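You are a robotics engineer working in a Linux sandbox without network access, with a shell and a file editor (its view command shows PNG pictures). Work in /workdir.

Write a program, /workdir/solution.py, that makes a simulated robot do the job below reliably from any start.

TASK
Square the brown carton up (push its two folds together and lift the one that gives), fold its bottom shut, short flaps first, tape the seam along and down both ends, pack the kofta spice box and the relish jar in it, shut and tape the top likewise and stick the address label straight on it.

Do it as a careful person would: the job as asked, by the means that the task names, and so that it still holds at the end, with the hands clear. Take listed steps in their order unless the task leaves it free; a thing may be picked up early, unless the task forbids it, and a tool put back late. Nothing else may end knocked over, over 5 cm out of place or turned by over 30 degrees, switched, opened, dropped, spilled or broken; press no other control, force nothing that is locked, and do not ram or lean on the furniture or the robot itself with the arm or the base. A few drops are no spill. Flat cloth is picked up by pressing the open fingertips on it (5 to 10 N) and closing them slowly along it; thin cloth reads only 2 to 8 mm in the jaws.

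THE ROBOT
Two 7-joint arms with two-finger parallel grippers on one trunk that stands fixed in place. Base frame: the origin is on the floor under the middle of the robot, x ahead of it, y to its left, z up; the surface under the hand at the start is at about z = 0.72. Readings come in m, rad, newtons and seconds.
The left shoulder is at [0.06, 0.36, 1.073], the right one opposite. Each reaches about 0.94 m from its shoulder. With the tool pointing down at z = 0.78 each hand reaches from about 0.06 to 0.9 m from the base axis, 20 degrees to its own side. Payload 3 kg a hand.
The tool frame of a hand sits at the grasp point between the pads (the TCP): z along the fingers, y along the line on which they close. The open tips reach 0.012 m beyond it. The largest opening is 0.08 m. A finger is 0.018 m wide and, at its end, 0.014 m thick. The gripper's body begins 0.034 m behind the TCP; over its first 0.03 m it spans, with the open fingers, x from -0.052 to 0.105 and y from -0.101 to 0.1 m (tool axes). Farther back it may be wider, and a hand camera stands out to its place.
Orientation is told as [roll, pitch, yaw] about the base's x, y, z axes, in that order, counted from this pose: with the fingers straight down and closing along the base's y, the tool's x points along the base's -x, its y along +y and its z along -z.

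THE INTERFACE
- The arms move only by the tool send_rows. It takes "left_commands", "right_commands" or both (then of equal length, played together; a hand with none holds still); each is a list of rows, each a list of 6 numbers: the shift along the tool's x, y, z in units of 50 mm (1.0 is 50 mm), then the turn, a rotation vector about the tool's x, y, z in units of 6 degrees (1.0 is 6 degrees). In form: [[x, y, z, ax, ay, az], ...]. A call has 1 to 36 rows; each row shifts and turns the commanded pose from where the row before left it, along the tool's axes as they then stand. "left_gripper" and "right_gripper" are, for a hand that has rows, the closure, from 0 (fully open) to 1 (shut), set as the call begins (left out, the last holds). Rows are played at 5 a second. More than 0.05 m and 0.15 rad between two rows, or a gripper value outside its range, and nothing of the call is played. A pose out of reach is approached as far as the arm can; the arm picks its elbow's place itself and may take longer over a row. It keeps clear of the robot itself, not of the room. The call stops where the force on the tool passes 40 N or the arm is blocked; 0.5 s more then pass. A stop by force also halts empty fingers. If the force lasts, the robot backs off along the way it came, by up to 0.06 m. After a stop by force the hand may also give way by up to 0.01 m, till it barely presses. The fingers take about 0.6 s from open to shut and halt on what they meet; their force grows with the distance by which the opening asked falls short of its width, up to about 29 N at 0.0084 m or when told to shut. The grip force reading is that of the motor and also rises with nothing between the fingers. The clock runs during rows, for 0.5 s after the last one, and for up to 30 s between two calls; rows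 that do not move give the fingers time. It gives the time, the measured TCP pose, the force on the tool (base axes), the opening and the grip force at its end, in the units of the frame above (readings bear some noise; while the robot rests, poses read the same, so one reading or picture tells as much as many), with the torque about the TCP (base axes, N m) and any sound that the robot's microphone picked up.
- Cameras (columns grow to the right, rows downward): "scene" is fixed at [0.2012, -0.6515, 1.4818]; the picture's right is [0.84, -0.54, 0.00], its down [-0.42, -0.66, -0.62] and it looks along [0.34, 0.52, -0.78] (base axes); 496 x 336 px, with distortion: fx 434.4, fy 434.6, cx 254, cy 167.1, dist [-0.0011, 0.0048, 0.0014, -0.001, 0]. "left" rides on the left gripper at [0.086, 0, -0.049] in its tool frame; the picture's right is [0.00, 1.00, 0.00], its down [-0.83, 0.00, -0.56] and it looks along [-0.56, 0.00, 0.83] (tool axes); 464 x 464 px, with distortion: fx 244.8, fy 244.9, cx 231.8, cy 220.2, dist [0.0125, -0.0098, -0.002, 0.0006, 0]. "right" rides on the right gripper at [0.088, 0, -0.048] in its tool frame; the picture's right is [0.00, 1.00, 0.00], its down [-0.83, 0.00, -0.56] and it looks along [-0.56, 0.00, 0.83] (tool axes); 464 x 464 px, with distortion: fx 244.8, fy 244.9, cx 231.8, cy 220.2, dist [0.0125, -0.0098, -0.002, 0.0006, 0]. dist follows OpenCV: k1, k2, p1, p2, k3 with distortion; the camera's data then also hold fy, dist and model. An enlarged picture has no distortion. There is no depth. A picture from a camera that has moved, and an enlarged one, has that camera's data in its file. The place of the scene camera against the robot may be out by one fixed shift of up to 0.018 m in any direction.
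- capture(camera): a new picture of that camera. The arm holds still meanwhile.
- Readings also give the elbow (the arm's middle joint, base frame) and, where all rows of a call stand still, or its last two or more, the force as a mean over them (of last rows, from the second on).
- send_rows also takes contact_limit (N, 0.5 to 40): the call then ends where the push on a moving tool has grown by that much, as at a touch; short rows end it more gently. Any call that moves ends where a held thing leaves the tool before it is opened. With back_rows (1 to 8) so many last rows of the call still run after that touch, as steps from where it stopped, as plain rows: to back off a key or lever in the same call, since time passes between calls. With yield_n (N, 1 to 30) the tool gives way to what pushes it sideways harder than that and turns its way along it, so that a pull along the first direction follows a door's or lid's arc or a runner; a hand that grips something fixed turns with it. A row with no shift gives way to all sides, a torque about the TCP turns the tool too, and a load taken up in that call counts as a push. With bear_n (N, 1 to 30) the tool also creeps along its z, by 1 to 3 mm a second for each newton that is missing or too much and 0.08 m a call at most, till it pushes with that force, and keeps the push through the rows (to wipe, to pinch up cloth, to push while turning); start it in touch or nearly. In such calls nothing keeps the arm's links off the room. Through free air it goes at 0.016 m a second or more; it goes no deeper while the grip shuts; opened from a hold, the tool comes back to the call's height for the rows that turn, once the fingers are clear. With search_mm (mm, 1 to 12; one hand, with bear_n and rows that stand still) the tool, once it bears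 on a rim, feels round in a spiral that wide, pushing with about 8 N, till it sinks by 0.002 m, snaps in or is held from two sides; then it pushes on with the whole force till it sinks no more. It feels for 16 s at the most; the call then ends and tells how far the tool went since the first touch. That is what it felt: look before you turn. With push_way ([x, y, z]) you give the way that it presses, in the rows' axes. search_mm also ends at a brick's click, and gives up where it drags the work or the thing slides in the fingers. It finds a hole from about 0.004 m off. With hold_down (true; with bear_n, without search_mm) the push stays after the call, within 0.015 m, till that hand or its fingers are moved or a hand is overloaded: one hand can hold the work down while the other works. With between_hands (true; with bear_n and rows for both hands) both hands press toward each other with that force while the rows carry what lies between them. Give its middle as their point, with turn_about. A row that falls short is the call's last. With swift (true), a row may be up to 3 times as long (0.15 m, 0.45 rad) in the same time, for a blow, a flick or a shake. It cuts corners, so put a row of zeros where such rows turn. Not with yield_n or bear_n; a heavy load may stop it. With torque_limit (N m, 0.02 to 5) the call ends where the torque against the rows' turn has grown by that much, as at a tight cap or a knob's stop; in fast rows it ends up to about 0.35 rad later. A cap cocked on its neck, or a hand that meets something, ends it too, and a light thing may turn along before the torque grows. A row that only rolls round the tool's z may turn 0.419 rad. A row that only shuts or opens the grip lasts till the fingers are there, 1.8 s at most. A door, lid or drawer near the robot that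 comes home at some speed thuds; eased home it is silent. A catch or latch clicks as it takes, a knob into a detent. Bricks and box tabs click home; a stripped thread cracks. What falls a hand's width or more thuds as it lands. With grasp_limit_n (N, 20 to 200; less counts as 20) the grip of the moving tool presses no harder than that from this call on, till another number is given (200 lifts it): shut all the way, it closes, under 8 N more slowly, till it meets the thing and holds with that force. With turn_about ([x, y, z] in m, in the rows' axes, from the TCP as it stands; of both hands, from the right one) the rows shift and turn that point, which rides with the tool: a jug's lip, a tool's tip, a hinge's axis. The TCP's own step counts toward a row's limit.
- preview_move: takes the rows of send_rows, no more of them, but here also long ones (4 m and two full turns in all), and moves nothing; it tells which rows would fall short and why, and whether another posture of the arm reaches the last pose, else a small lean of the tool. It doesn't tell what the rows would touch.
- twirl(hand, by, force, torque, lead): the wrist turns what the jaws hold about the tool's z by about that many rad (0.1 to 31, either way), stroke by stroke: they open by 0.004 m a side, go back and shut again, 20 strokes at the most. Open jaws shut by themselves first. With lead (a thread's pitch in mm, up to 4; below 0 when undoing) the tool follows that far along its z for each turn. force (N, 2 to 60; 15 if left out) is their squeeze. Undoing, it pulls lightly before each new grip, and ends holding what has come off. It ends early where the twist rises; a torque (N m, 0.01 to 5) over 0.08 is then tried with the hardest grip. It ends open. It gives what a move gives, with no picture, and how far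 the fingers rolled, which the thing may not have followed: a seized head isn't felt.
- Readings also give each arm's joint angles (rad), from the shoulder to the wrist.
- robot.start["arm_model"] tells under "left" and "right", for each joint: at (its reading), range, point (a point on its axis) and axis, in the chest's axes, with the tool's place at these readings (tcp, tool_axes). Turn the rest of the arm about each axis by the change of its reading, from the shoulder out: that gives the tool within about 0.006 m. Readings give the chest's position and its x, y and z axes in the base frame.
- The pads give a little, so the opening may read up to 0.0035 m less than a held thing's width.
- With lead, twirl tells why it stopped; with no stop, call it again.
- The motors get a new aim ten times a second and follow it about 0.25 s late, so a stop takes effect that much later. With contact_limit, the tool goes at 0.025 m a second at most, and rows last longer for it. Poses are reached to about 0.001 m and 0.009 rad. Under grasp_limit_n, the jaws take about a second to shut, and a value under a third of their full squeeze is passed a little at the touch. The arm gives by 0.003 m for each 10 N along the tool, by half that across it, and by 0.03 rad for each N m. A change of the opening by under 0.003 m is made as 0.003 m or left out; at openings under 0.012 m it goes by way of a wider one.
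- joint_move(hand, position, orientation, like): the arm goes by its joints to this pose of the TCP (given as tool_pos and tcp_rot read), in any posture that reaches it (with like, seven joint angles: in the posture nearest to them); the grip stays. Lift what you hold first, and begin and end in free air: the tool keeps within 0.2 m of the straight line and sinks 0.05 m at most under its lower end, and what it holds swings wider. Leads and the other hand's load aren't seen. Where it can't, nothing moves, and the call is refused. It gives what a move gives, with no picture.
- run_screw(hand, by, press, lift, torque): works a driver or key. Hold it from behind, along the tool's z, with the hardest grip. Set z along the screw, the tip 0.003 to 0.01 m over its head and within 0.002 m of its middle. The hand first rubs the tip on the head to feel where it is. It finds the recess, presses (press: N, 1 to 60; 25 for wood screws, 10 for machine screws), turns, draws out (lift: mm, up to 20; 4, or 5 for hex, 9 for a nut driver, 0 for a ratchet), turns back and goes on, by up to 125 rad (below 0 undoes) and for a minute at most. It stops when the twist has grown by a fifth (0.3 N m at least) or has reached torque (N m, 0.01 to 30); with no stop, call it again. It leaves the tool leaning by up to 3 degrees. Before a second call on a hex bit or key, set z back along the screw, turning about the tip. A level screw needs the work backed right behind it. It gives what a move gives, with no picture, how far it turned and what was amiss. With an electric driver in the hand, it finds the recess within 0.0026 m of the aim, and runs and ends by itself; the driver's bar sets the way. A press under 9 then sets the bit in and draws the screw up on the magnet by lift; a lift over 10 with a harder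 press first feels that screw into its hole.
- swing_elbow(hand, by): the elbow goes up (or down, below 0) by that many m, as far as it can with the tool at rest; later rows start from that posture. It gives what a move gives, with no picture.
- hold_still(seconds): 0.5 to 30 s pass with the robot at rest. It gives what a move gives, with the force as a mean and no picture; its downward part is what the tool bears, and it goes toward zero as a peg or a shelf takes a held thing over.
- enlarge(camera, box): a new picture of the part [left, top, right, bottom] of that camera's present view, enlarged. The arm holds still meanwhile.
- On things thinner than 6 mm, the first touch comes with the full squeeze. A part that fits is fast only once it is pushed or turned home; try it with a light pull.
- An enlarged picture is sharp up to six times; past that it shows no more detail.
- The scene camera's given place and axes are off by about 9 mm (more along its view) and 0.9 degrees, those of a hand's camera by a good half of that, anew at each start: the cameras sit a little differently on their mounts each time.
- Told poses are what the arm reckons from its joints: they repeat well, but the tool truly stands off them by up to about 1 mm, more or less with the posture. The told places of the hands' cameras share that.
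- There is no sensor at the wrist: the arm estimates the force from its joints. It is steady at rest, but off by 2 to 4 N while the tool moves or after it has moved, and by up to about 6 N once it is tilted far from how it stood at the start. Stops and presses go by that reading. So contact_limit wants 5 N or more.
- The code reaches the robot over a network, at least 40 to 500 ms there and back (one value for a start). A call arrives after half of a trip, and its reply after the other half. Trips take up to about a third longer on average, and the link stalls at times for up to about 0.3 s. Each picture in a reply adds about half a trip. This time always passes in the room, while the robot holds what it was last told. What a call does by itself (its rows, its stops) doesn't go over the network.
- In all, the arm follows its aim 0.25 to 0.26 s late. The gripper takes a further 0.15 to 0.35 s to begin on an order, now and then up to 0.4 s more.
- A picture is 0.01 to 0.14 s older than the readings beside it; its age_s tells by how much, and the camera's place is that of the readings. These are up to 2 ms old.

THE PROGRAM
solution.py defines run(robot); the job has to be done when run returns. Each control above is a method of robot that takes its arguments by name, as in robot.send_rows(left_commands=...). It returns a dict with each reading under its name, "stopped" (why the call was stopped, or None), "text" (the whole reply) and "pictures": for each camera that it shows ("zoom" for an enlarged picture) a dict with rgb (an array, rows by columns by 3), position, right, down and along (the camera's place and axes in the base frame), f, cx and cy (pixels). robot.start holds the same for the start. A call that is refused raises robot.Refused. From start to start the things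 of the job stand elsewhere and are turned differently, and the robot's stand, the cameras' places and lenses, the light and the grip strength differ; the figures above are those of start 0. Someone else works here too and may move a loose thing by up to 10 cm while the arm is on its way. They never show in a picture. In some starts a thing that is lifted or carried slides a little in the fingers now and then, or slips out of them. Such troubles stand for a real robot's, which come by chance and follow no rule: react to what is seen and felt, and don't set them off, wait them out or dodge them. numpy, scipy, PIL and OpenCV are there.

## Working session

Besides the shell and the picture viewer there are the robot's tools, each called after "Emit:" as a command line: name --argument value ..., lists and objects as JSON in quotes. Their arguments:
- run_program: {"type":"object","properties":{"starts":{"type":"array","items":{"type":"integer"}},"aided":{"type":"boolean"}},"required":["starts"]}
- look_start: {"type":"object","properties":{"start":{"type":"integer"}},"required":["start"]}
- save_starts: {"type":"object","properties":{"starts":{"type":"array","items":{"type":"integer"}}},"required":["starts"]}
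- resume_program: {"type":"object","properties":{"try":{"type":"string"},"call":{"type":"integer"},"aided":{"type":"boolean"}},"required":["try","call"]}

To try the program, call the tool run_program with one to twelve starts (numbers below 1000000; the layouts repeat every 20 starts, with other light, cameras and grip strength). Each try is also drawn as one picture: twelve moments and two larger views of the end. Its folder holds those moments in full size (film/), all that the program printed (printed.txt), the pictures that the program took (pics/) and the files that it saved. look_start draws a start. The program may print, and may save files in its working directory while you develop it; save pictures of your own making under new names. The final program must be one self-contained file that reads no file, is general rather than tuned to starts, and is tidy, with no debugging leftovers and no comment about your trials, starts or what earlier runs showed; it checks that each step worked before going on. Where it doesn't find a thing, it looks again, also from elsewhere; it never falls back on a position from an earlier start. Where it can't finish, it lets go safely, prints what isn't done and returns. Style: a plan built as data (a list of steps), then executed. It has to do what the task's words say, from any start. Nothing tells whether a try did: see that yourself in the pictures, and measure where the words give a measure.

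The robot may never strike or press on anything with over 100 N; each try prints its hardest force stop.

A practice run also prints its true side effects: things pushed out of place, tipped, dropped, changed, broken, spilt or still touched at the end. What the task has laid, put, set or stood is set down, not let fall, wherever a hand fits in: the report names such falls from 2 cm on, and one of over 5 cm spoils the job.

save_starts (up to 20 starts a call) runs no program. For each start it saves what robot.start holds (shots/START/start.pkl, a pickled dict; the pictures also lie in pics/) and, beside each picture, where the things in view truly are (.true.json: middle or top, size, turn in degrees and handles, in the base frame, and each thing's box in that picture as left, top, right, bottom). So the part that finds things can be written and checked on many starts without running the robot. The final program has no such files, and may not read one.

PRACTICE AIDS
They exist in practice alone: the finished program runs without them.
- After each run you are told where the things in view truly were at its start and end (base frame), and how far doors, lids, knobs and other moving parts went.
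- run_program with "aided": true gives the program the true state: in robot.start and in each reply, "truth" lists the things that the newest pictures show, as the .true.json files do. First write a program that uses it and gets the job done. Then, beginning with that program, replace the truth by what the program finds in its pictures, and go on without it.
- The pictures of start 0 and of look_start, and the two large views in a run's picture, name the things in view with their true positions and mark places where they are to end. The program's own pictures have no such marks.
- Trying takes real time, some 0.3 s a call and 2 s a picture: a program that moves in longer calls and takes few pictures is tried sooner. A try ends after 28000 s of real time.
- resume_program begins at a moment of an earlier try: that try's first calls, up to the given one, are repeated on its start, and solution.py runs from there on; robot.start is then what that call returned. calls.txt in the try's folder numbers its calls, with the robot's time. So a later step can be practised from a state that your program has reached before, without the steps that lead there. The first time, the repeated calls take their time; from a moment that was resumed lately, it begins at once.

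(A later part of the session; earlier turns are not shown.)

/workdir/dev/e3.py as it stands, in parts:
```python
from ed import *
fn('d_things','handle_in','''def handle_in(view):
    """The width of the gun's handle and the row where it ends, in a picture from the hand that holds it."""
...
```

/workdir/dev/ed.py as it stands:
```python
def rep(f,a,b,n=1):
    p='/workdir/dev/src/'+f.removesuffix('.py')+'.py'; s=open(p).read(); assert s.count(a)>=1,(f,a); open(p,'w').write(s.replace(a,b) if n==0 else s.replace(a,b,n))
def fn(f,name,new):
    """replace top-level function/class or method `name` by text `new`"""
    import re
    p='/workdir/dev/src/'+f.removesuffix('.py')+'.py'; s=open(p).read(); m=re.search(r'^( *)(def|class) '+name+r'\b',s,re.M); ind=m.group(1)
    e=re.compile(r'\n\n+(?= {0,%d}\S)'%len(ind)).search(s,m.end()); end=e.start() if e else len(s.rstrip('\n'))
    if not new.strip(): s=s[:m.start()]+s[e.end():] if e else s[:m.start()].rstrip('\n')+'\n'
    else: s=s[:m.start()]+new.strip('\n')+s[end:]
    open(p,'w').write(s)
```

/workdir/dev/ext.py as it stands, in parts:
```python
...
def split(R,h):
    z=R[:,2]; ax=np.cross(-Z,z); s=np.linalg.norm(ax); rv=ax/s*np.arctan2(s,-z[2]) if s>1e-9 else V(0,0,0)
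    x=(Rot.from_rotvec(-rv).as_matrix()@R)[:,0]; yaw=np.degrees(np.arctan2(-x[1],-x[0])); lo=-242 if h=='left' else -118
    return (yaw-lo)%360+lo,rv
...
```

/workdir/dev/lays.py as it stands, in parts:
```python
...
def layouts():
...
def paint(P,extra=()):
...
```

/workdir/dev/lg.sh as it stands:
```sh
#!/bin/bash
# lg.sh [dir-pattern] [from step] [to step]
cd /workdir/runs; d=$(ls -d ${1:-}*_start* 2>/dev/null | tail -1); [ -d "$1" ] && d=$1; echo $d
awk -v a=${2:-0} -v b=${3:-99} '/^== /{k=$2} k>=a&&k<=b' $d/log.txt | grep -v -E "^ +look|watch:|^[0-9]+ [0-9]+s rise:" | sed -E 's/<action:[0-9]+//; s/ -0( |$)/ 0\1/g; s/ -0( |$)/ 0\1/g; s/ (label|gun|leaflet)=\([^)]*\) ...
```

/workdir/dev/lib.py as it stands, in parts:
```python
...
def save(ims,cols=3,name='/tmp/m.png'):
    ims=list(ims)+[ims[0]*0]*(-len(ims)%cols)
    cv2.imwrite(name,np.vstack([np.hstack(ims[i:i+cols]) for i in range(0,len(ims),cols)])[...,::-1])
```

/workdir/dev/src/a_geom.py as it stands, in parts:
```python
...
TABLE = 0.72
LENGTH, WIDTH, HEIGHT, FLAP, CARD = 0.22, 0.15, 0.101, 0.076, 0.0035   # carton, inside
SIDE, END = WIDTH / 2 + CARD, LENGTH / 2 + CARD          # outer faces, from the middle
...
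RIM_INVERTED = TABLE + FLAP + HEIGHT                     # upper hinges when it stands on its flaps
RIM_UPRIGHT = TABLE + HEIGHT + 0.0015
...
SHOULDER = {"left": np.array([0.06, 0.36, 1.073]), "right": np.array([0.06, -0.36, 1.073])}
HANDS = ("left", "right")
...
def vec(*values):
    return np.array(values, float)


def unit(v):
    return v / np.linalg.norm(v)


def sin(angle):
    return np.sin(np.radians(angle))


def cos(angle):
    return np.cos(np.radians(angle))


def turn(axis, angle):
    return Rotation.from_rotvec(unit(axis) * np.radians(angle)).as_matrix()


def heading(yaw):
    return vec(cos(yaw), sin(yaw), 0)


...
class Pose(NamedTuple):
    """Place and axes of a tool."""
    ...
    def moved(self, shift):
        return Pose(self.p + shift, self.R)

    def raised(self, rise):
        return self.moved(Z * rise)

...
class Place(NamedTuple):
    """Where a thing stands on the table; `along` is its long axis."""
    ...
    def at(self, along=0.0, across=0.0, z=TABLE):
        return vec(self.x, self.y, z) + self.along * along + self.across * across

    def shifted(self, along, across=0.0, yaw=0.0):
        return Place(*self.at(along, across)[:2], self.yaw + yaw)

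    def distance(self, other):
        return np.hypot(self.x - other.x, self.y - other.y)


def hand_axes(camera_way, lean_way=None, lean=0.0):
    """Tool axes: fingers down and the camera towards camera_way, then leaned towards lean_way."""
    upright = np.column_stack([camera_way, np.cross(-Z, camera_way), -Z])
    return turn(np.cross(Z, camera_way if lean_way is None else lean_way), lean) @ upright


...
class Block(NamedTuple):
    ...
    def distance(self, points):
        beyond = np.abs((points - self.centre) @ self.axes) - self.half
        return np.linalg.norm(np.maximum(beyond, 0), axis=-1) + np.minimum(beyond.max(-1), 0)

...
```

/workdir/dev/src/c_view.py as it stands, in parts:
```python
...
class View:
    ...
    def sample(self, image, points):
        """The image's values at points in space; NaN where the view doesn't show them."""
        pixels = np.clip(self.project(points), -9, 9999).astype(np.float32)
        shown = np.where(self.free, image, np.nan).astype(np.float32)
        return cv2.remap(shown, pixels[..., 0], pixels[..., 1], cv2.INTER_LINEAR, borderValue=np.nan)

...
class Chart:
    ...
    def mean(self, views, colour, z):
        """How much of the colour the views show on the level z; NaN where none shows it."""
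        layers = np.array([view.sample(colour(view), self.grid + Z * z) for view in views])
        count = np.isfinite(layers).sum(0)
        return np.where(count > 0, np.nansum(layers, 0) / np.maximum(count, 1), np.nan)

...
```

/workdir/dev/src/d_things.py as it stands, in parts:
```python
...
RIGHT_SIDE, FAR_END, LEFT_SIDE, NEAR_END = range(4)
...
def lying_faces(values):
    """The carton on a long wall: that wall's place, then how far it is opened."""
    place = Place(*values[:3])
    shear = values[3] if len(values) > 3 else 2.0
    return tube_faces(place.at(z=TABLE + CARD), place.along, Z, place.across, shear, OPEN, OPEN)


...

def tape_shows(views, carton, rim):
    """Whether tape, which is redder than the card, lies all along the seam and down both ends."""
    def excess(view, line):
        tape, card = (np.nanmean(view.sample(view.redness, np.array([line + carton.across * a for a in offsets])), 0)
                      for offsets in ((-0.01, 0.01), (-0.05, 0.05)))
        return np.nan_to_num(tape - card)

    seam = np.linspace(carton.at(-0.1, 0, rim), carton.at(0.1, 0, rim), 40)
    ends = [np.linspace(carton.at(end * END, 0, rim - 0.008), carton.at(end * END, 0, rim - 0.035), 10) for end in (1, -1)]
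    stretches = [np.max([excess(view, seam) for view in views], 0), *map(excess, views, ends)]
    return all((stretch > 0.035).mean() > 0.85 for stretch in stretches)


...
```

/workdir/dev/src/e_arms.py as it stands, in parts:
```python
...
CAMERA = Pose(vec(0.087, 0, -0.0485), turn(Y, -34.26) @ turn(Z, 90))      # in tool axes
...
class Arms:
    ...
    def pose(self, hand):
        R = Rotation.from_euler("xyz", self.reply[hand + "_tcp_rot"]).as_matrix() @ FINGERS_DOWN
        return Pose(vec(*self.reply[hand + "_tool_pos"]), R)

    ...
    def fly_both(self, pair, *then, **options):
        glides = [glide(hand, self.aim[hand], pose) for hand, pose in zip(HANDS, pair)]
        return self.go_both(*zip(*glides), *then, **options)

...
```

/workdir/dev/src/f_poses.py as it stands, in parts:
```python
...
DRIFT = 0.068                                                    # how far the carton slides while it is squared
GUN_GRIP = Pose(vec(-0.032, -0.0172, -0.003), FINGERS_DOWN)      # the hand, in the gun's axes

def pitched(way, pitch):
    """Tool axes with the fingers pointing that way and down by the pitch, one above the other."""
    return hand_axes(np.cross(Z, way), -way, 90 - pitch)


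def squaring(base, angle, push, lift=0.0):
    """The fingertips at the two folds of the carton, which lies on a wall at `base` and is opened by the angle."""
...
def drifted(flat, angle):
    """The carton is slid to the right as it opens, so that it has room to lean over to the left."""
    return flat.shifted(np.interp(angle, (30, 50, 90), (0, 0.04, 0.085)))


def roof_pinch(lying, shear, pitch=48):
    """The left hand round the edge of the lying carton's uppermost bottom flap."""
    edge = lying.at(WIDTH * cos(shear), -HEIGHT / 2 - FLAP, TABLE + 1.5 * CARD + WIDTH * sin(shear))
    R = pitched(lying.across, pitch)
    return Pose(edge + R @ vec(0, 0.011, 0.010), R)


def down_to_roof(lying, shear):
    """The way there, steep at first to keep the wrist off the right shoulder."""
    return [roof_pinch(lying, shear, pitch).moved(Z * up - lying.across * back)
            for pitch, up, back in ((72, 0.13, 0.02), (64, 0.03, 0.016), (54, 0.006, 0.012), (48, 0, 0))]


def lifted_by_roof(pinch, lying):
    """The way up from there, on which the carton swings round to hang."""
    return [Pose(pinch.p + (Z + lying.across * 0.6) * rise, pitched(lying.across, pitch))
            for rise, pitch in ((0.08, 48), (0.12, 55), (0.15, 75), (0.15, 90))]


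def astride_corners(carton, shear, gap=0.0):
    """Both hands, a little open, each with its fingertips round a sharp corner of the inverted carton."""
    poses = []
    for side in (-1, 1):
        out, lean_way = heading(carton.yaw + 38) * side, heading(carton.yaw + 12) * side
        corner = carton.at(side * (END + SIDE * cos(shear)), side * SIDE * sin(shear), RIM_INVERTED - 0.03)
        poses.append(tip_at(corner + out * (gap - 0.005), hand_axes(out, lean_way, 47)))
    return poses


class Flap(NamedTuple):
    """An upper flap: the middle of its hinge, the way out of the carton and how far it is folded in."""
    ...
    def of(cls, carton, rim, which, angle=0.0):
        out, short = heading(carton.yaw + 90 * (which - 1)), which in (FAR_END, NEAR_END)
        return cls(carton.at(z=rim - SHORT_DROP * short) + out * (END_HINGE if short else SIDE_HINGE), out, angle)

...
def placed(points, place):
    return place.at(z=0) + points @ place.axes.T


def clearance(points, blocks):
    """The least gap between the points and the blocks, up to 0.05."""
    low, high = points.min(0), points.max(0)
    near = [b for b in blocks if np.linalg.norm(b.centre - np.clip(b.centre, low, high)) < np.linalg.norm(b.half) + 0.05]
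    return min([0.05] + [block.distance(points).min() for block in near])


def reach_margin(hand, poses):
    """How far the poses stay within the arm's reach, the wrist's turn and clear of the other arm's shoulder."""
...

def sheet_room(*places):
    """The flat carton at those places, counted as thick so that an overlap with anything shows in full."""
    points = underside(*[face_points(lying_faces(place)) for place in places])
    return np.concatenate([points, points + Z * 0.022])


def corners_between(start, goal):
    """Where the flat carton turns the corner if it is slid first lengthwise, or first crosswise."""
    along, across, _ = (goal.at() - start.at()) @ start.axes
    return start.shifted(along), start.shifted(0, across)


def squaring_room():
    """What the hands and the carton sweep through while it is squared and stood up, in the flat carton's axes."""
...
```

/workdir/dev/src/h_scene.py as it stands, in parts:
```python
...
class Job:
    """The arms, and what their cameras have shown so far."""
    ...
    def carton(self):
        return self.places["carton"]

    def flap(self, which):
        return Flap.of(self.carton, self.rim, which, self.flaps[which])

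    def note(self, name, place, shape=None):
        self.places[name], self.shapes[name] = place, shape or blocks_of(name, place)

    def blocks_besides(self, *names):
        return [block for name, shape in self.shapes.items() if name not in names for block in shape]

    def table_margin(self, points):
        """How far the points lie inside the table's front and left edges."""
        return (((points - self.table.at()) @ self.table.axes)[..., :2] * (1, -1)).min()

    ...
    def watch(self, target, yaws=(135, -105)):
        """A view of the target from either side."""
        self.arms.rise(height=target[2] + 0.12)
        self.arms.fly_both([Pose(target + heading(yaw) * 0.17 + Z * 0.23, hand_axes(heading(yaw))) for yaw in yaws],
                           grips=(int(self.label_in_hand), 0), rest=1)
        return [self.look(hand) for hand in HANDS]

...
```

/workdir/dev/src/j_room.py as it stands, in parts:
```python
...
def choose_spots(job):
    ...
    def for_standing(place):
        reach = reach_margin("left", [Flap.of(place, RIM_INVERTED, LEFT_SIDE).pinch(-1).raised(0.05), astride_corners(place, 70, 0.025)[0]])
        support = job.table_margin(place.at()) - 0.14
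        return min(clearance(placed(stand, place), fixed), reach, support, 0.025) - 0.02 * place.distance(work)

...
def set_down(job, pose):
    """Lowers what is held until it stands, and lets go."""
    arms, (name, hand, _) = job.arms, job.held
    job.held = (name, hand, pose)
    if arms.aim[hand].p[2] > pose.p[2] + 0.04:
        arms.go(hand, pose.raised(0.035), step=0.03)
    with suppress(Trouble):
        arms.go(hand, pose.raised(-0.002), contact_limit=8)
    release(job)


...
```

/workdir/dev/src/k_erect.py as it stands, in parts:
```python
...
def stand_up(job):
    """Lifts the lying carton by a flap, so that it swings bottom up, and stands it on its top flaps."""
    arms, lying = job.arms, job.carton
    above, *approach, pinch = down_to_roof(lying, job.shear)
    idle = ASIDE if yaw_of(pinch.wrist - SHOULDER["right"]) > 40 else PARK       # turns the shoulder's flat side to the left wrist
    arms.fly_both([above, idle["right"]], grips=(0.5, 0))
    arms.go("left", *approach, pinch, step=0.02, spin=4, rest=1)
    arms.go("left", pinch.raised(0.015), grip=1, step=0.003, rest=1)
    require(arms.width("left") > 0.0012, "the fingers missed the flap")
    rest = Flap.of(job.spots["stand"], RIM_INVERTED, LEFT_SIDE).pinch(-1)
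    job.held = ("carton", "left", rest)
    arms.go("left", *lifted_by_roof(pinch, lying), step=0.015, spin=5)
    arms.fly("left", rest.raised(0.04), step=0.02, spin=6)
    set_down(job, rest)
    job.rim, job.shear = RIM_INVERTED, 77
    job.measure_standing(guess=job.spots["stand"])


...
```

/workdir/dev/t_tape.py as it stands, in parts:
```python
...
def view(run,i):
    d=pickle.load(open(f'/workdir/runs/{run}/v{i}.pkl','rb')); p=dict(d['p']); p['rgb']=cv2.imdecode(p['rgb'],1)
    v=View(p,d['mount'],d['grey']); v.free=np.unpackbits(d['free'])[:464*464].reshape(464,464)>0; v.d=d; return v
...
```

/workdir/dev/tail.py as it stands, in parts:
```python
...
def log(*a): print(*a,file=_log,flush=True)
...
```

```bash
cd /workdir/dev; W=170 ./lg.sh 098_start63 18 18 | head -32; cat t_tape.py | head -30; grep -n "tape_shows" -B6 ../runs/098_start63/log.txt | grep look
```

```text
098_start63
== 18 tape the top (call 282)
283 642s tape_seam:1619 |L 406 -166 998 F -2 0 0 w79.5 e2 |R 449 -521 1080 F -1 1 -2 w79.9 e-1 | = 
284 646s take:1325<tape_seam:1620 |R 432 -579 885 F -2 -1 0 w55.9 e0 | = 
   fit confirm:1180<take:1327 [ 0.4638 -0.5556 10.9922] 0.70
286 647s take:1329<tape_seam:1620 |R 435 -579 806 F -2 1 0 w55.9 e0 | = 
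   fit confirm:1180<take:1327 [ 0.4622 -0.5549 11.5702] 0.34
288 651s take:1329<tape_seam:1620 |R 434 -578 746 F 0 0 2 w55.9 e1 | = 
289 653s take:1333<tape_seam:1620 |R 434 -578 746 F 1 0 2 w21.8 e1 | =  inhand -34 17 -4 t0
   handle 163 400 grip 27.1 gun in hand -34.3 16.9 -3.5 tilt 0
292 659s tape_seam:1626 |R 563 -340 951 F -3 -2 -5 w21.8 e5 | = 
293 661s hold_seam:1595<tape_seam:1627 |L 428 -222 884 F -1 0 0 w79.5 e3 | c 484 -120 772 y20 t90 w88 t 88 88 39 49 
294 664s hold_seam:1596<tape_seam:1627 |L 429 -223 837 F -3 0 16 w78.4 e3 | c 484 -120 772 y20 t90 w88 t 90 90 90 90 
295 666s tape_seam:1629 |R 562 -340 1038 F -2 -1 -3 w21.8 e5 | = 
   handle 161 400 grip 27.1 gun in hand -34.5 17.2 -3.3 tilt 90
298 668s tape_seam:1629 |R 656 -134 1039 F 0 0 -5 w21.8 e10 | = 
   handle 161 401 grip 27.0 gun in hand -33.8 18.0 -3.9 tilt 90
301 669s lift_elbow:810<tape_seam:1631 |R 656 -134 1039 F 0 0 -5 w21.8 e10 | = 
302 671s roll:1617<tape_seam:1633 |R 652 -135 939 F -3 -3 -4 w21.8 e10 | = 
303 677s roll:1617<tape_seam:1634 |R 602 -155 994 F 4 0 -7 w22.6 e8 | = heard: rip, snap, rip, rip
304 680s roll:1617<tape_seam:1635 |R 622 -147 1020 F 0 0 -5 w21.8 e8 | = 
305 683s roll:1617<tape_seam:1636 |R 604 -153 1015 F 2 0 12 w21.8 e8 | = heard: rip, rip
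306 684s tape_seam:1637 |L 428 -221 908 F -1 -1 -1 w79.5 e3 | = 
307 688s tape_seam:1638 |L 421 53 994 F 0 -1 0 w79.5 e-1 | = 
308 693s roll:1617<tape_seam:1639 |R 495 -194 989 F 0 0 3 w22.2 e5 | = 
309 698s roll:1617<tape_seam:1640 |R 330 -256 973 F 0 -2 5 w22.2 e1 | c 483 -120 772 y20 t90 w88 t 90 90 90 90 heard: rip, rip, rip, rip
310 702s hold_seam:1595<tape_seam:1641 |L 559 -172 884 F -1 0 0 w79.5 e11 | = 
311 705s hold_seam:1596<tape_seam:1641 |L 560 -173 837 F -6 8 14 w79.2 e12 | c 484 -120 772 y20 t90 w88 t 90 90 90 90 
312 709s roll:1617<tape_seam:1642 |R 281 -275 950 F -2 -2 -3 w21.8 e1 j4:0.28 | = heard: rip
313 713s roll:1617<tape_seam:1643 |R 285 -272 887 F -8 -2 -2 w23.7 e2 | c 485 -120 772 y20 t90 w88 t 90 90 90 90 heard: rip, rip, snap, rip inhand -36 14 -3 t90
314 716s roll:1617<tape_seam:1645 |R 328 -256 929 F -7 -2 0 w23.3 e2 | = 
315 717s roll:1617<tape_seam:1646 |R 292 -270 918 F 0 0 -4 w22.6 e1 | = 
from t_spots import *
def view(run,i):
    d=pickle.load(open(f'/workdir/runs/{run}/v{i}.pkl','rb')); p=dict(d['p']); p['rgb']=cv2.imdecode(p['rgb'],1)
    v=View(p,d['mount'],d['grey']); v.free=np.unpackbits(d['free'])[:464*464].reshape(464,464)>0; v.d=d; return v
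if __name__=='__main__':
    run=sys.argv[1]; views=[view(run,i) for i in sys.argv[2:4]]; carton=Place(*map(float,sys.argv[4:7])); rim=RIM_INVERTED if sys.argv[7]=='b' else RIM_UPRIGHT
    def excess(view, line):
        tape, card = (np.nanmean(view.sample(view.redness, np.array([line + carton.across * a for a in offsets])), 0) for offsets in ((-0.01, 0.01), (-0.05, 0.05)))
        return np.nan_to_num(tape - card)
    seam = np.linspace(carton.at(-0.1, 0, rim), carton.at(0.1, 0, rim), 40)
    ends = [np.linspace(carton.at(end * END, 0, rim - 0.008), carton.at(end * END, 0, rim - 0.07), 20) for end in (1, -1)]
    for s in [np.max([excess(view, seam) for view in views], 0), *map(excess, views, ends)]: print(np.round(s,2))
    ims=[]
    for v,e in zip(views,(1,-1)):
        im=draw(v,[quad(carton.at(e*END,-.024,rim),carton.across*.048,-Z*.05)],sc=4); c=(v.project(carton.at(e*END,0,rim))*4).astype(int); ims.append(im[c[1]-230:c[1]+230,c[0]-230:c[0]+230])
    save(ims,2)
186-   look v168l watch:1192<tape_seam:1653
187-   look v169r watch:1192<tape_seam:1653
361-   look v323l watch:1192<tape_seam:1653
363-   look v324r watch:1192<tape_seam:1653
418-   look v372l watch:1192<tape_seam:1653
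419-   look v373r watch:1192<tape_seam:1653
```

```bash
cd /workdir/dev; sed -n '/^== 18/,$p' ../runs/098_start63/log.txt | grep -E "cpu|roll:1617<tape_seam:(1634|1643)" | cut -c1-190 | sed -E 's/ (label|leaflet|jar|box)=\([^)]*\)(\[[^]]*\])?//g'| head; grep -B1 "^== 18" ../runs/098_start63/log.txt | head -1 | cut -c1-80; python t_tape.py 098_start63 323l 324r 0.512 -0.192 20 t; cp /tmp/m.png /tmp/m1.png;  python t_tape.py 098_start63 372l 373r 0.512 -0.192 20 t; python -c "
import cv2,numpy as np
a=cv2.imread('/tmp/m1.png');b=cv2.imread('/tmp/m.png');cv2.imwrite('/tmp/m.png',cv2.resize(np.vstack([a,b]),None,fx=.75,fy=.75,interpolation=cv2.INTER_AREA))"; for s in 60 61 62 65 68 71 74 76; do echo $s $(grep -E "roll:1617<tape_seam:(1634|1643|1645)" ../runs/098_start$s/log.txt | sed -E 's/.* F (\S+ \S+ \S+) w(\S+) .*\| /[\1 w\2]/; s/c [0-9].*t 90 90 90 90//; s/c [0-9].* t [-0-9 ]+//; s/heard: //; s/inhand.*//; s/=//; s/rip/r/g; s/snap/S/g; s/, //g'); done
```

```text
303 677s roll:1617<tape_seam:1634 |R 602 -155 994 F 4 -0 -7 w22.6 e8 | = heard: rip, snap, rip, rip
313 713s roll:1617<tape_seam:1643 |R 285 -272 887 F -8 -2 -2 w23.7 e2 | c 485 -120 772 y20 t90 w88 t 90 90 90 90 heard: rip, rip, snap, rip inhand -36 14 -3 t90
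   cpu 8s  carton=(0.513,-0.192,20)[-0,-0,0] gun=(0.462,-0.555,12)[-3,1,-0][2
352 788s roll:1617<tape_seam:1634 |R 603 -156 994 F 2 2 -5 w22.6 e7 | = heard: rip, snap, rip, rip
362 824s roll:1617<tape_seam:1643 |R 287 -273 887 F -7 -2 -1 w23.7 e1 | c 486 -120 772 y20 t90 w88 t 90 90 90 90 heard: rip, rip, snap, rip inhand -38 13 -3 t90
   cpu 2s  carton=(0.514,-0.192,20)[-1,-1,0] gun=(0.463,-0.554,13)[-3,3,1][27
   cpu 1s  carton=(0.514,-0.192,20)[-1,-1,0] gun=(0.463,-0.554,13)[-3,3,1][2
   cpu 0s  carton=(0.514,-0.192,20)[1,-0,0] gun=(0.463,-0.554,13)[-3,3,1] box=(0.330,0.097,94
   cpu 1s  carton=(0.512,-0.192,20)[-1,0,0] gun=(0.463,-0.554,13)[-3,3,1] box=(0.330,0.097,94
   cpu 5s  carton=(0.512,-0.191,21)[-0,0,1] label=(0.595,0.130,1)[0,-0,1] gun=(0
[0.12 0.1  0.11 0.09 0.1  0.1  0.09 0.09 0.09 0.08 0.09 0.09 0.1  0.09 0.09 0.09 0.11 0.09 0.09 0.09 0.09 0.1  0.1  0.1  0.11 0.11 0.12 0.12 0.13 0.13 0.13 0.13 0.14 0.14 0.14 0.15 0.15 0.15 0.15
 0.15]
[ 0.1   0.09  0.08  0.06  0.05  0.04  0.03  0.03  0.04  0.04  0.04  0.04  0.03  0.03  0.02  0.02  0.02  0.01  0.   -0.  ]
[0.12 0.12 0.12 0.12 0.12 0.12 0.12 0.12 0.11 0.11 0.11 0.1  0.1  0.1  0.1  0.1  0.11 0.11 0.1  0.1 ]
[0.12 0.11 0.1  0.1  0.1  0.1  0.09 0.09 0.09 0.09 0.09 0.1  0.11 0.11 0.09 0.11 0.1  0.09 0.1  0.09 0.09 0.1  0.1  0.1  0.1  0.11 0.11 0.12 0.12 0.12 0.14 0.14 0.13 0.14 0.15 0.15 0.15 0.15 0.15
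 0.16]
[0.1  0.09 0.08 0.06 0.06 0.05 0.05 0.04 0.03 0.03 0.03 0.03 0.03 0.03 0.02 0.01 0.   0.   0.01 0.01]
[0.13 0.13 0.13 0.13 0.12 0.1  0.1  0.11 0.11 0.11 0.11 0.11 0.11 0.11 0.11 0.11 0.11 0.1  0.1  0.1 ]
60 [9 -4 -4 w22.1]rrr [-8 -9 0 w22.8]rr [-4 -8 0 w22.8] [8 -4 -6 w22.3] rSrr [-8 -10 -1 w22.8] rrSr [-4 -8 -0 w22.8]
61 [4 2 -6 w22.0]rr [-11 -2 -1 w22.4]rr [-8 -0 -2 w22.0] [5 4 -5 w22.4] rSrr [-10 -3 -3 w22.8] rrSr [-7 -2 -1 w22.4]
62 [6 -2 -5 w22.0]rr [-12 -9 1 w23.0]rr [-11 -10 6 w23.0] [7 -2 -4 w22.1] rSrr [-10 -11 2 w23.1] rrSr [-12 -10 7 w23.1]
65 [2 11 -5 w22.1]rr [-8 3 3 w23.2]rr [-7 2 1 w22.9] S [3 9 -5 w22.5] rSrr [-6 4 -1 w23.2] rrSr [-6 4 0 w22.7]
68 [6 -2 -5 w22.4]rr [-2 -7 -5 w24.6]rr [-6 -9 3 w24.3] [6 -4 -5 w23.0] rSrr [-3 -6 -3 w23.5] rrSr [-1 -8 -4 w23.5]
71 [3 -0 -4 w22.1]rr [-10 -8 -2 w23.1]rr [-9 -8 1 w22.7] S [4 2 -4 w22.1] rSrr [-9 -8 -1 w23.1] rrSr [-8 -5 0 w22.7] S
74 [7 2 -6 w22.8]rr [-4 -2 -3 w23.9] rr [-4 -3 0 w23.9] [6 1 -5 w23.2] rSrr [-3 -3 -2 w23.6] rrSr [-1 -1 -4 w23.6]
76 [4 -3 -6 w22.9]rrr [-4 -5 -2 w23.8] rr [-8 -5 -0 w23.8] [6 -2 -6 w22.9]rSrr [-5 -4 -0 w23.5] rrSr [-5 -4 -4 w23.5]
```

View /tmp/m.png

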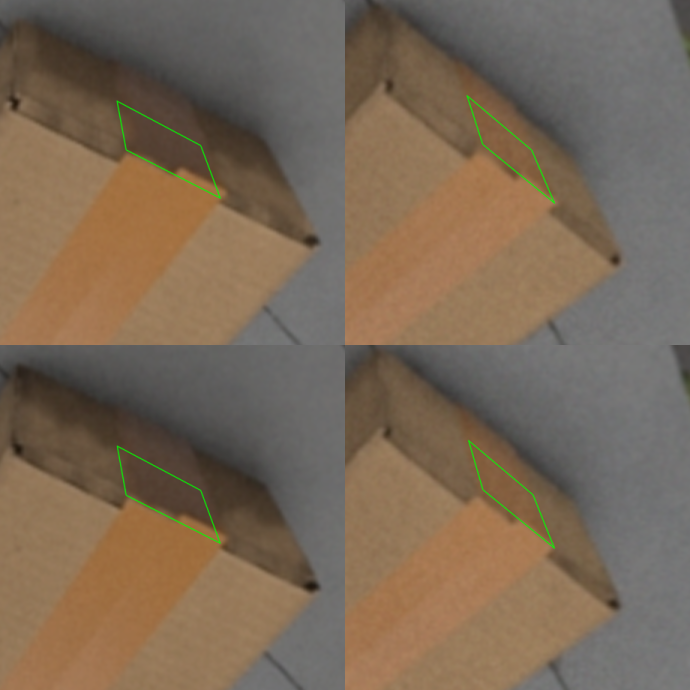

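```bash
cd /workdir/dev; cat > t_tape2.py <<'E'
from t_tape import *
import re
rows=[]
for d in sorted(glob.glob('/workdir/runs/09[18]_start*'))+sorted(glob.glob('/workdir/runs/08[5-9]_start*')):
    if not os.path.exists(d+'/log.txt'): continue
    L=open(d+'/log.txt').read().split('\n'); run=os.path.basename(d)
    for i,l in enumerate(L):
        if 'tape_shows' in l:
            ids=[re.search(r'look v(\S+)',x).group(1) for x in L[max(0,i-8):i] if 'look v' in x][-2:]
            if len(ids)<2: continue
            views=[view(run,k) for k in ids]; T=views[0].d['T']; g=T['brown carton']; s=1 if g['centre'][2]>.81 else -1; rim=RIM_INVERTED if s>0 else RIM_UPRIGHT
            c=Place(*g['centre'][:2],g['yaw']).shifted(0,s*.0768)
            def ex(v,ch,line,A=(-.01,.01),B=(-.05,.05)):
                a,b=(np.nanmean(v.sample(ch,np.array([line+c.across*o for o in O])),0) for O in (A,B)); return np.nan_to_num(a-b)
            out=''
            for v,e in zip(views,(1,-1)):
                line=np.linspace(c.at(e*END,0,rim-.008),c.at(e*END,0,rim-.035),10)
                r,y=ex(v,v.redness,line),ex(v,v.yellowness,line); r0,y0=ex(v,v.redness,line,(-.036,.036),(-.06,.06)),ex(v,v.yellowness,line,(-.036,.036),(-.06,.06))
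                out+=f' | r {np.sort(r)[1]:.3f} y {np.median(y):6.3f} h {np.sort(np.hypot(r,y))[1]:.3f} nil r {np.sort(r0)[1]:6.3f} h {np.sort(np.hypot(r0,y0))[1]:.3f}'
            rows.append((min(float(x) for x in re.findall(r'\| r (\S+)',out)),run+' '+'tb'[s>0]+' '+l.split()[-1][0]+out,max(float(x) for x in re.findall(r'nil r +\S+ h (\S+)',out)),max(float(x) for x in re.findall(r'nil r +(\S+)',out))))
rows.sort(); print(len(rows),'nil h max',sorted(r[2] for r in rows)[-5:],'nil r',sorted(r[3] for r in rows)[-3:])
for r in rows[:12]: print(r[1])
E
python t_tape2.py 2>&1 | grep -v Warn
```

```text
52 nil h max [0.039, 0.045, 0.045, 0.053, 0.065] nil r [0.031, 0.034, 0.035]
086_start2 t F | r 0.104 y  0.111 h 0.124 nil r -0.006 h 0.006 | r -0.010 y -0.017 h 0.013 nil r -0.014 h 0.014
086_start2 t F | r 0.106 y  0.064 h 0.120 nil r -0.005 h 0.004 | r -0.009 y -0.004 h 0.005 nil r -0.017 h 0.014
086_start2 t F | r 0.085 y  0.069 h 0.090 nil r -0.008 h 0.007 | r -0.003 y -0.005 h 0.003 nil r -0.007 h 0.010
086_start2 t F | r 0.100 y  0.062 h 0.102 nil r -0.004 h 0.003 | r -0.000 y -0.012 h 0.005 nil r -0.004 h 0.006
098_start63 t F | r 0.035 y -0.049 h 0.071 nil r -0.005 h 0.003 | r 0.112 y  0.100 h 0.139 nil r  0.005 h 0.007
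086_start11 b T | r 0.072 y  0.025 h 0.076 nil r  0.009 h 0.012 | r 0.037 y  0.067 h 0.056 nil r  0.023 h 0.030
085_start7 b T | r 0.080 y  0.036 h 0.086 nil r  0.004 h 0.005 | r 0.039 y  0.028 h 0.039 nil r  0.018 h 0.019
086_start0 t T | r 0.039 y -0.057 h 0.073 nil r -0.003 h 0.003 | r 0.089 y  0.056 h 0.097 nil r  0.015 h 0.026
098_start63 t T | r 0.039 y -0.052 h 0.074 nil r  0.005 h 0.005 | r 0.104 y  0.108 h 0.143 nil r -0.000 h 0.009
098_start68 b T | r 0.084 y  0.035 h 0.090 nil r  0.004 h 0.008 | r 0.039 y  0.024 h 0.039 nil r  0.025 h 0.028
098_start74 b T | r 0.083 y  0.053 h 0.095 nil r  0.006 h 0.008 | r 0.040 y  0.089 h 0.070 nil r  0.031 h 0.045
088_start5 b T | r 0.072 y  0.026 h 0.076 nil r  0.007 h 0.011 | r 0.043 y  0.039 h 0.045 nil r  0.024 h 0.027
```

```bash
cd /workdir/dev; grep -B6 -m1 tape_shows ../runs/098_start68/log.txt | grep look; grep -A1 -m1 tape_shows ../runs/098_start68/log.txt | tail -1 | cut -c1-70;  ids=$(grep -B6 -m1 tape_shows ../runs/098_start68/log.txt | grep -o "look v[0-9]*[lr]" | cut -c7-); c=$(grep -A3 -m1 tape_shows ../runs/098_start68/log.txt | grep -o -m1 "carton=([^)]*)" | tr -d 'carton=()' | tr ',' ' '); echo $ids $c; python t_tape.py 098_start68 $ids $c b | tail -2; python -c "
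import cv2
a=cv2.imread('/tmp/m.png');cv2.imwrite('/tmp/m.png',cv2.resize(a,None,fx=.7,fy=.7,interpolation=cv2.INTER_AREA))"
```

```text
   look v156l watch:1192<tape_seam:1653
   look v157r watch:1192<tape_seam:1653
   cpu 2s  carton=(0.471,-0.176,31)[-2,2,0] label=(0.541,0.104,7)[-1,1
156l 157r 0.471 -0.176 31
[0.12 0.13 0.13 0.13 0.12 0.12 0.12 0.12 0.12 0.12 0.12 0.12 0.12 0.11 0.11 0.09 0.08 0.06 0.04 0.03]
[0.14 0.14 0.14 0.14 0.14 0.13 0.13 0.13 0.13 0.13 0.12 0.11 0.11 0.11 0.1  0.08 0.07 0.06 0.04 0.03]
```

View /tmp/m.png

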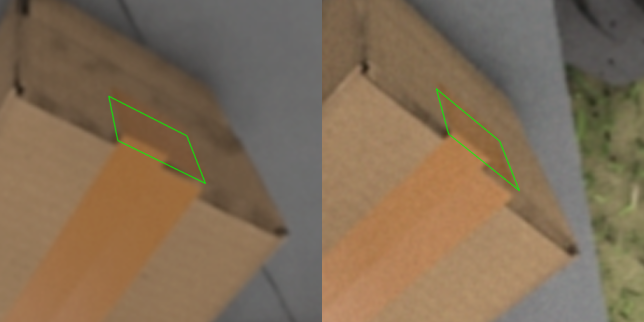

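```bash
cd /workdir/dev; cat > /tmp/e.py <<'E'
from ed import *
fn('d_things','tape_shows','''def tape_shows(views, carton, rim):
    """Whether tape, which has another hue than the card, lies all along the seam and down both ends."""
    def contrast(view, line):
        tape, card = ([np.nanmean(view.sample(hue, np.array([line + carton.across * a for a in offsets])), 0)
                       for hue in (view.redness, view.yellowness)] for offsets in ((-0.01, 0.01), (-0.05, 0.05)))
        return np.hypot(*np.nan_to_num(np.subtract(tape, card)))

    seam = np.linspace(carton.at(-0.1, 0, rim), carton.at(0.1, 0, rim), 40)
    ends = [np.linspace(carton.at(end * END, 0, rim - 0.008), carton.at(end * END, 0, rim - 0.035), 10) for end in (1, -1)]
    stretches = [np.max([contrast(view, seam) for view in views], 0), *map(contrast, views, ends)]
    return all((stretch > 0.04).mean() > 0.85 for stretch in stretches)
''')
rep('f_poses','''def roof_pinch(lying, shear, pitch=48):
    """The left hand round the edge of the lying carton's uppermost bottom flap."""
    edge = lying.at(WIDTH * cos(shear), -HEIGHT / 2 - FLAP, TABLE + 1.5 * CARD + WIDTH * sin(shear))
    R = pitched(lying.across, pitch)
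    return Pose(edge + R @ vec(0, 0.011, 0.010), R)
''','''def roof_pinch(lying, shear, pitch):
    """The left hand round the edge of the lying carton's uppermost bottom flap."""
    edge = lying.at(WIDTH * cos(shear), -HEIGHT / 2 - FLAP, TABLE + 1.5 * CARD + WIDTH * sin(shear))
    R = pitched(lying.across, pitch)
    return Pose(edge + R @ vec(0, 0.011, 0.011), R @ ASKEW)
''')
rep('f_poses','''    """The way there, steep at first to keep the wrist off the right shoulder."""''','''    """The way there, steep at first."""''')
rep('f_poses','''pitched(lying.across, pitch))
            for rise''','''pitched(lying.across, pitch) @ ASKEW)
            for rise''')
rep('f_poses','''GUN_GRIP = Pose(''','''ASKEW = turn(Y, -14)                                             # keeps the left wrist off the right shoulder as it lifts the carton
GUN_GRIP = Pose(''')
rep('f_poses','''def astride_corners(''','''def stood_down(place):
    """The left hand when the carton that hangs from it stands at the place."""
    pinch = Flap.of(place, RIM_INVERTED, LEFT_SIDE).pinch(-1)
    return Pose(pinch.p, pinch.R @ ASKEW)


def astride_corners(''')
rep('j_room','[Flap.of(place, RIM_INVERTED, LEFT_SIDE).pinch(-1).raised(0.05), astride','[stood_down(place).raised(0.05), astride')
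rep('k_erect','''    rest = Flap.of(job.spots["stand"], RIM_INVERTED, LEFT_SIDE).pinch(-1)''','''    rest = stood_down(job.spots["stand"])''')
rep('j_room','pose.raised(-0.002), contact_limit=8)','pose.raised(-0.002), step=0.003, contact_limit=8)')
rep('h_scene','''        self.arms.fly_both([Pose(target + heading(yaw) * 0.17 + Z * 0.23, hand_axes(heading(yaw))) for yaw in yaws],
                           grips=(int(self.label_in_hand), 0), rest=1)''','''        poses = [Pose(target + heading(yaw) * 0.17 + Z * 0.23, hand_axes(heading(yaw))) for yaw in yaws]
        self.arms.fly_both(list(map(within_reach, HANDS, poses)), grips=(int(self.label_in_hand), 0), rest=1)''')
rep('f_poses','''def sheet_room(''','''def within_reach(hand, pose):
    arm = pose.wrist - SHOULDER[hand]
    return pose.moved(-unit(arm) * max(0, np.linalg.norm(arm) - 0.775))


def sheet_room(''')
E
PYTHONPATH=. python /tmp/e.py; python - <<'E'
import sys; sys.path.insert(0,'/workdir/dev')
from lib import *
l=Place(.421,-.169,-87); p=down_to_roof(l,81)[-1]; print(p.p,p.wrist,np.linalg.norm(p.wrist-SHOULDER['right']), p.p+p.R@CAMERA.p)
E
(python dry.py kin 0 1 2 3 4 5 6 7 8 9 > /tmp/d1.txt 2>&1 &) ; python dry.py kin 10 11 12 13 14 15 16 17 18 19 > /tmp/d2.txt 2>&1; sleep 15; cat /tmp/d1.txt /tmp/d2.txt | cut -c1-250
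```

```text
[ 0.3114 -0.1982  0.8726] [ 0.1726 -0.1546  1.024 ] 0.23927010065201526 [ 0.289  -0.1031  0.8919]
0 slide 54 sq 12 stand [ 0.52 -0.18] work [ 0.52 -0.19 20.  ] room 29 reach 22 moves 1 pushed 0 t=749s cpu 17 20 peel_label:1783 lj6 0.000
1 slide 75 sq 16 stand [ 0.52 -0.18] work [ 0.52 -0.19 20.  ] room 22 reach 22 moves 2 pushed 0 t=769s cpu 17 1 take:1341 l-label 0.003; 1 take:1345 l-label 0.003
2 slide 54 sq 7 stand [ 0.48 -0.16] work [ 0.49 -0.16 30.  ] room 25 reach 30 moves 1 pushed 20 t=763s cpu 14 20 peel_label:1783 lj5 0.015
3 slide 47 sq 12 stand [ 0.52 -0.18] work [ 0.52 -0.19 20.  ] room 20 reach 22 moves 1 pushed 0 t=742s cpu 11 
4 slide 81 sq 15 stand [ 0.5  -0.18] work [ 0.49 -0.19 25.  ] room 25 reach 22 moves 1 pushed 58 t=762s cpu 12 
5 slide 101 sq 9 stand [ 0.54 -0.12] work [ 0.55 -0.13 30.  ] room 20 reach 24 moves 2 pushed 0 t=779s cpu 16 21 lay_label:1810 arms 0.192; 21 lay_label:1811 arms 0.192; 21 lay_label:1813 arms 0.189
6 slide 75 sq 16 stand [ 0.58 -0.12] work [ 0.55 -0.16 20.  ] room 20 reach 24 moves 1 pushed 0 t=745s cpu 18 
7 slide 127 sq 16 stand [ 0.48 -0.22] work [ 0.47  -0.235 30.   ] room 20 reach 35 moves 2 pushed 67 t=800s cpu 15 10 turn_over:1556 lj5 0.000; 10 turn_over:1559 lj5 0.028
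8 slide 87 sq -5 stand [ 0.48 -0.18] work [ 0.48 -0.19 30.  ] room 14 reach 32 moves 0 pushed 40 t=736s cpu 11 3 square_up:1473 l-label -0.004
9 slide 34 sq 17 stand [ 0.56 -0.14] work [ 0.56  -0.145 15.   ] room 21 reach 19 moves 1 pushed 0 t=734s cpu 17 
10 slide 75 sq 16 stand [ 0.56 -0.16] work [ 0.55 -0.16 20.  ] room 22 reach 24 moves 2 pushed 0 t=764s cpu 13 
11 slide 15 sq 2 stand [ 0.46 -0.16] work [ 0.46 -0.16 30.  ] room 10 reach 11 moves 2 pushed 50 t=792s cpu 21 3 square_up:1470 rj4 0.000; 3 square_up:1476 rj4 0.000
12 slide 42 sq 50 stand [ 0.58 -0.12] work [ 0.56  -0.145 15.   ] room 29 reach 19 moves 2 pushed 50 t=783s cpu 20 
13 slide 21 sq 15 stand [ 0.54 -0.16] work [ 0.54  -0.175 25.   ] room 20 reach 29 moves 1 pushed 0 t=746s cpu 19 10 turn_over:1559 l-label 0.005
14 slide 81 sq 30 stand [ 0.52 -0.16] work [ 0.53 -0.16 20.  ] room 28 reach 23 moves 1 pushed 0 t=740s cpu 15 
15 slide 0 sq 16 stand [ 0.58 -0.12] work [ 0.56  -0.145 15.   ] room 38 reach 19 moves 2 pushed 0 t=748s cpu 12 
16 slide 90 sq 27 stand [ 0.6  -0.12] work [ 0.58  -0.145 15.   ] room 10 reach 20 moves 2 pushed 0 t=796s cpu 13 
17 slide 109 sq 15 stand [ 0.48 -0.16] work [ 0.48 -0.16 30.  ] room 23 reach 29 moves 2 pushed 30 t=790s cpu 22 
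18 slide 182 sq 13 stand [ 0.58 -0.12] work [ 0.55 -0.16 20.  ] room 18 reach 24 moves 1 pushed 0 t=744s cpu 18 
19 slide 45 sq 20 stand [ 0.52 -0.18] work [ 0.52 -0.19 20.  ] room 26 reach 22 moves 1 pushed 0 t=739s cpu 16 
```

```bash
cd /workdir/dev; cat > t_sq.py <<'E'
from lays import *
L=layouts(); ims=[]
sweep, sheet = squaring_room(), sheet_room(Place(0, 0))
for k in map(int,sys.argv[1:]):
    job=Job.__new__(Job); job.places={}; job.shapes={}; P=dict(L[k]); job.table=P.pop('table')
    for n,p in P.items(): job.note(n,p)
    fixed = job.blocks_besides("carton", "jar", "box"); flat=job.carton
    def parts(place):
        left, right = zip(*[squaring(drifted(place, angle), angle, 0) for angle in (2, 90, 137)])
        pinches = down_to_roof(place.shifted(DRIFT), 88); pinches += lifted_by_roof(pinches[-1], place)
        support = job.table_margin(np.array([place.at(along, -HEIGHT / 2) for along in (-0.12, 0.27)])) - 0.02
        way = max(clearance(placed(sheet, p), fixed) for p in corners_between(flat, place)) + 0.008
        return [clearance(placed(sweep, place), job.shapes[n]) for n in ('label','gun','leaflet')]+[reach_margin("left", [*left[:2], *pinches]), reach_margin("right", right), support, way]
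    for yaw in (-12,0,12):
        best=max((flat.shifted(*s,yaw) for s in product(np.arange(-8, 9) * 0.015, np.arange(-12, 4) * 0.015)),key=lambda p:min(*parts(p),.015)-.03*p.distance(flat))
        print(k,yaw,np.round(best,3),np.round(np.array(parts(best))*1000),flush=True)
        if yaw==0: ims.append(paint(L[k],[(lying_faces(best),(0,120,0))]))
save(ims,3)
E
python t_sq.py 8 11 2
```

```text
8 -12 [   0.539   -0.14  -120.   ] [-3.  7. 17. 79. 59. 38. 23.]
8 0 [   0.444   -0.188 -108.   ] [-5. -5. 50. 70. 19. -9. 41.]
8 12 [  0.42   -0.117 -96.   ] [11. 10. 50. 73. 38. 19. 58.]
11 -12 [   0.438   -0.058 -115.   ] [-13.  46.  50.  67. -11.   4.  42.]
11 0 [   0.402   -0.081 -103.   ] [  2.  10.  50. 121.   0.  18.  42.]
11 12 [  0.365  -0.041 -91.   ] [ 19.  43.  50. 108.  17.  35.  44.]
2 -12 [   0.514   -0.204 -119.   ] [ 7.  5. 50. 44. 50. 13.  3.]
2 0 [   0.461   -0.173 -107.   ] [ 7. 18. 50. 89. 38.  8. 35.]
2 12 [  0.446  -0.121 -95.   ] [28. 18. 50. 79. 68. 46. 58.]
```

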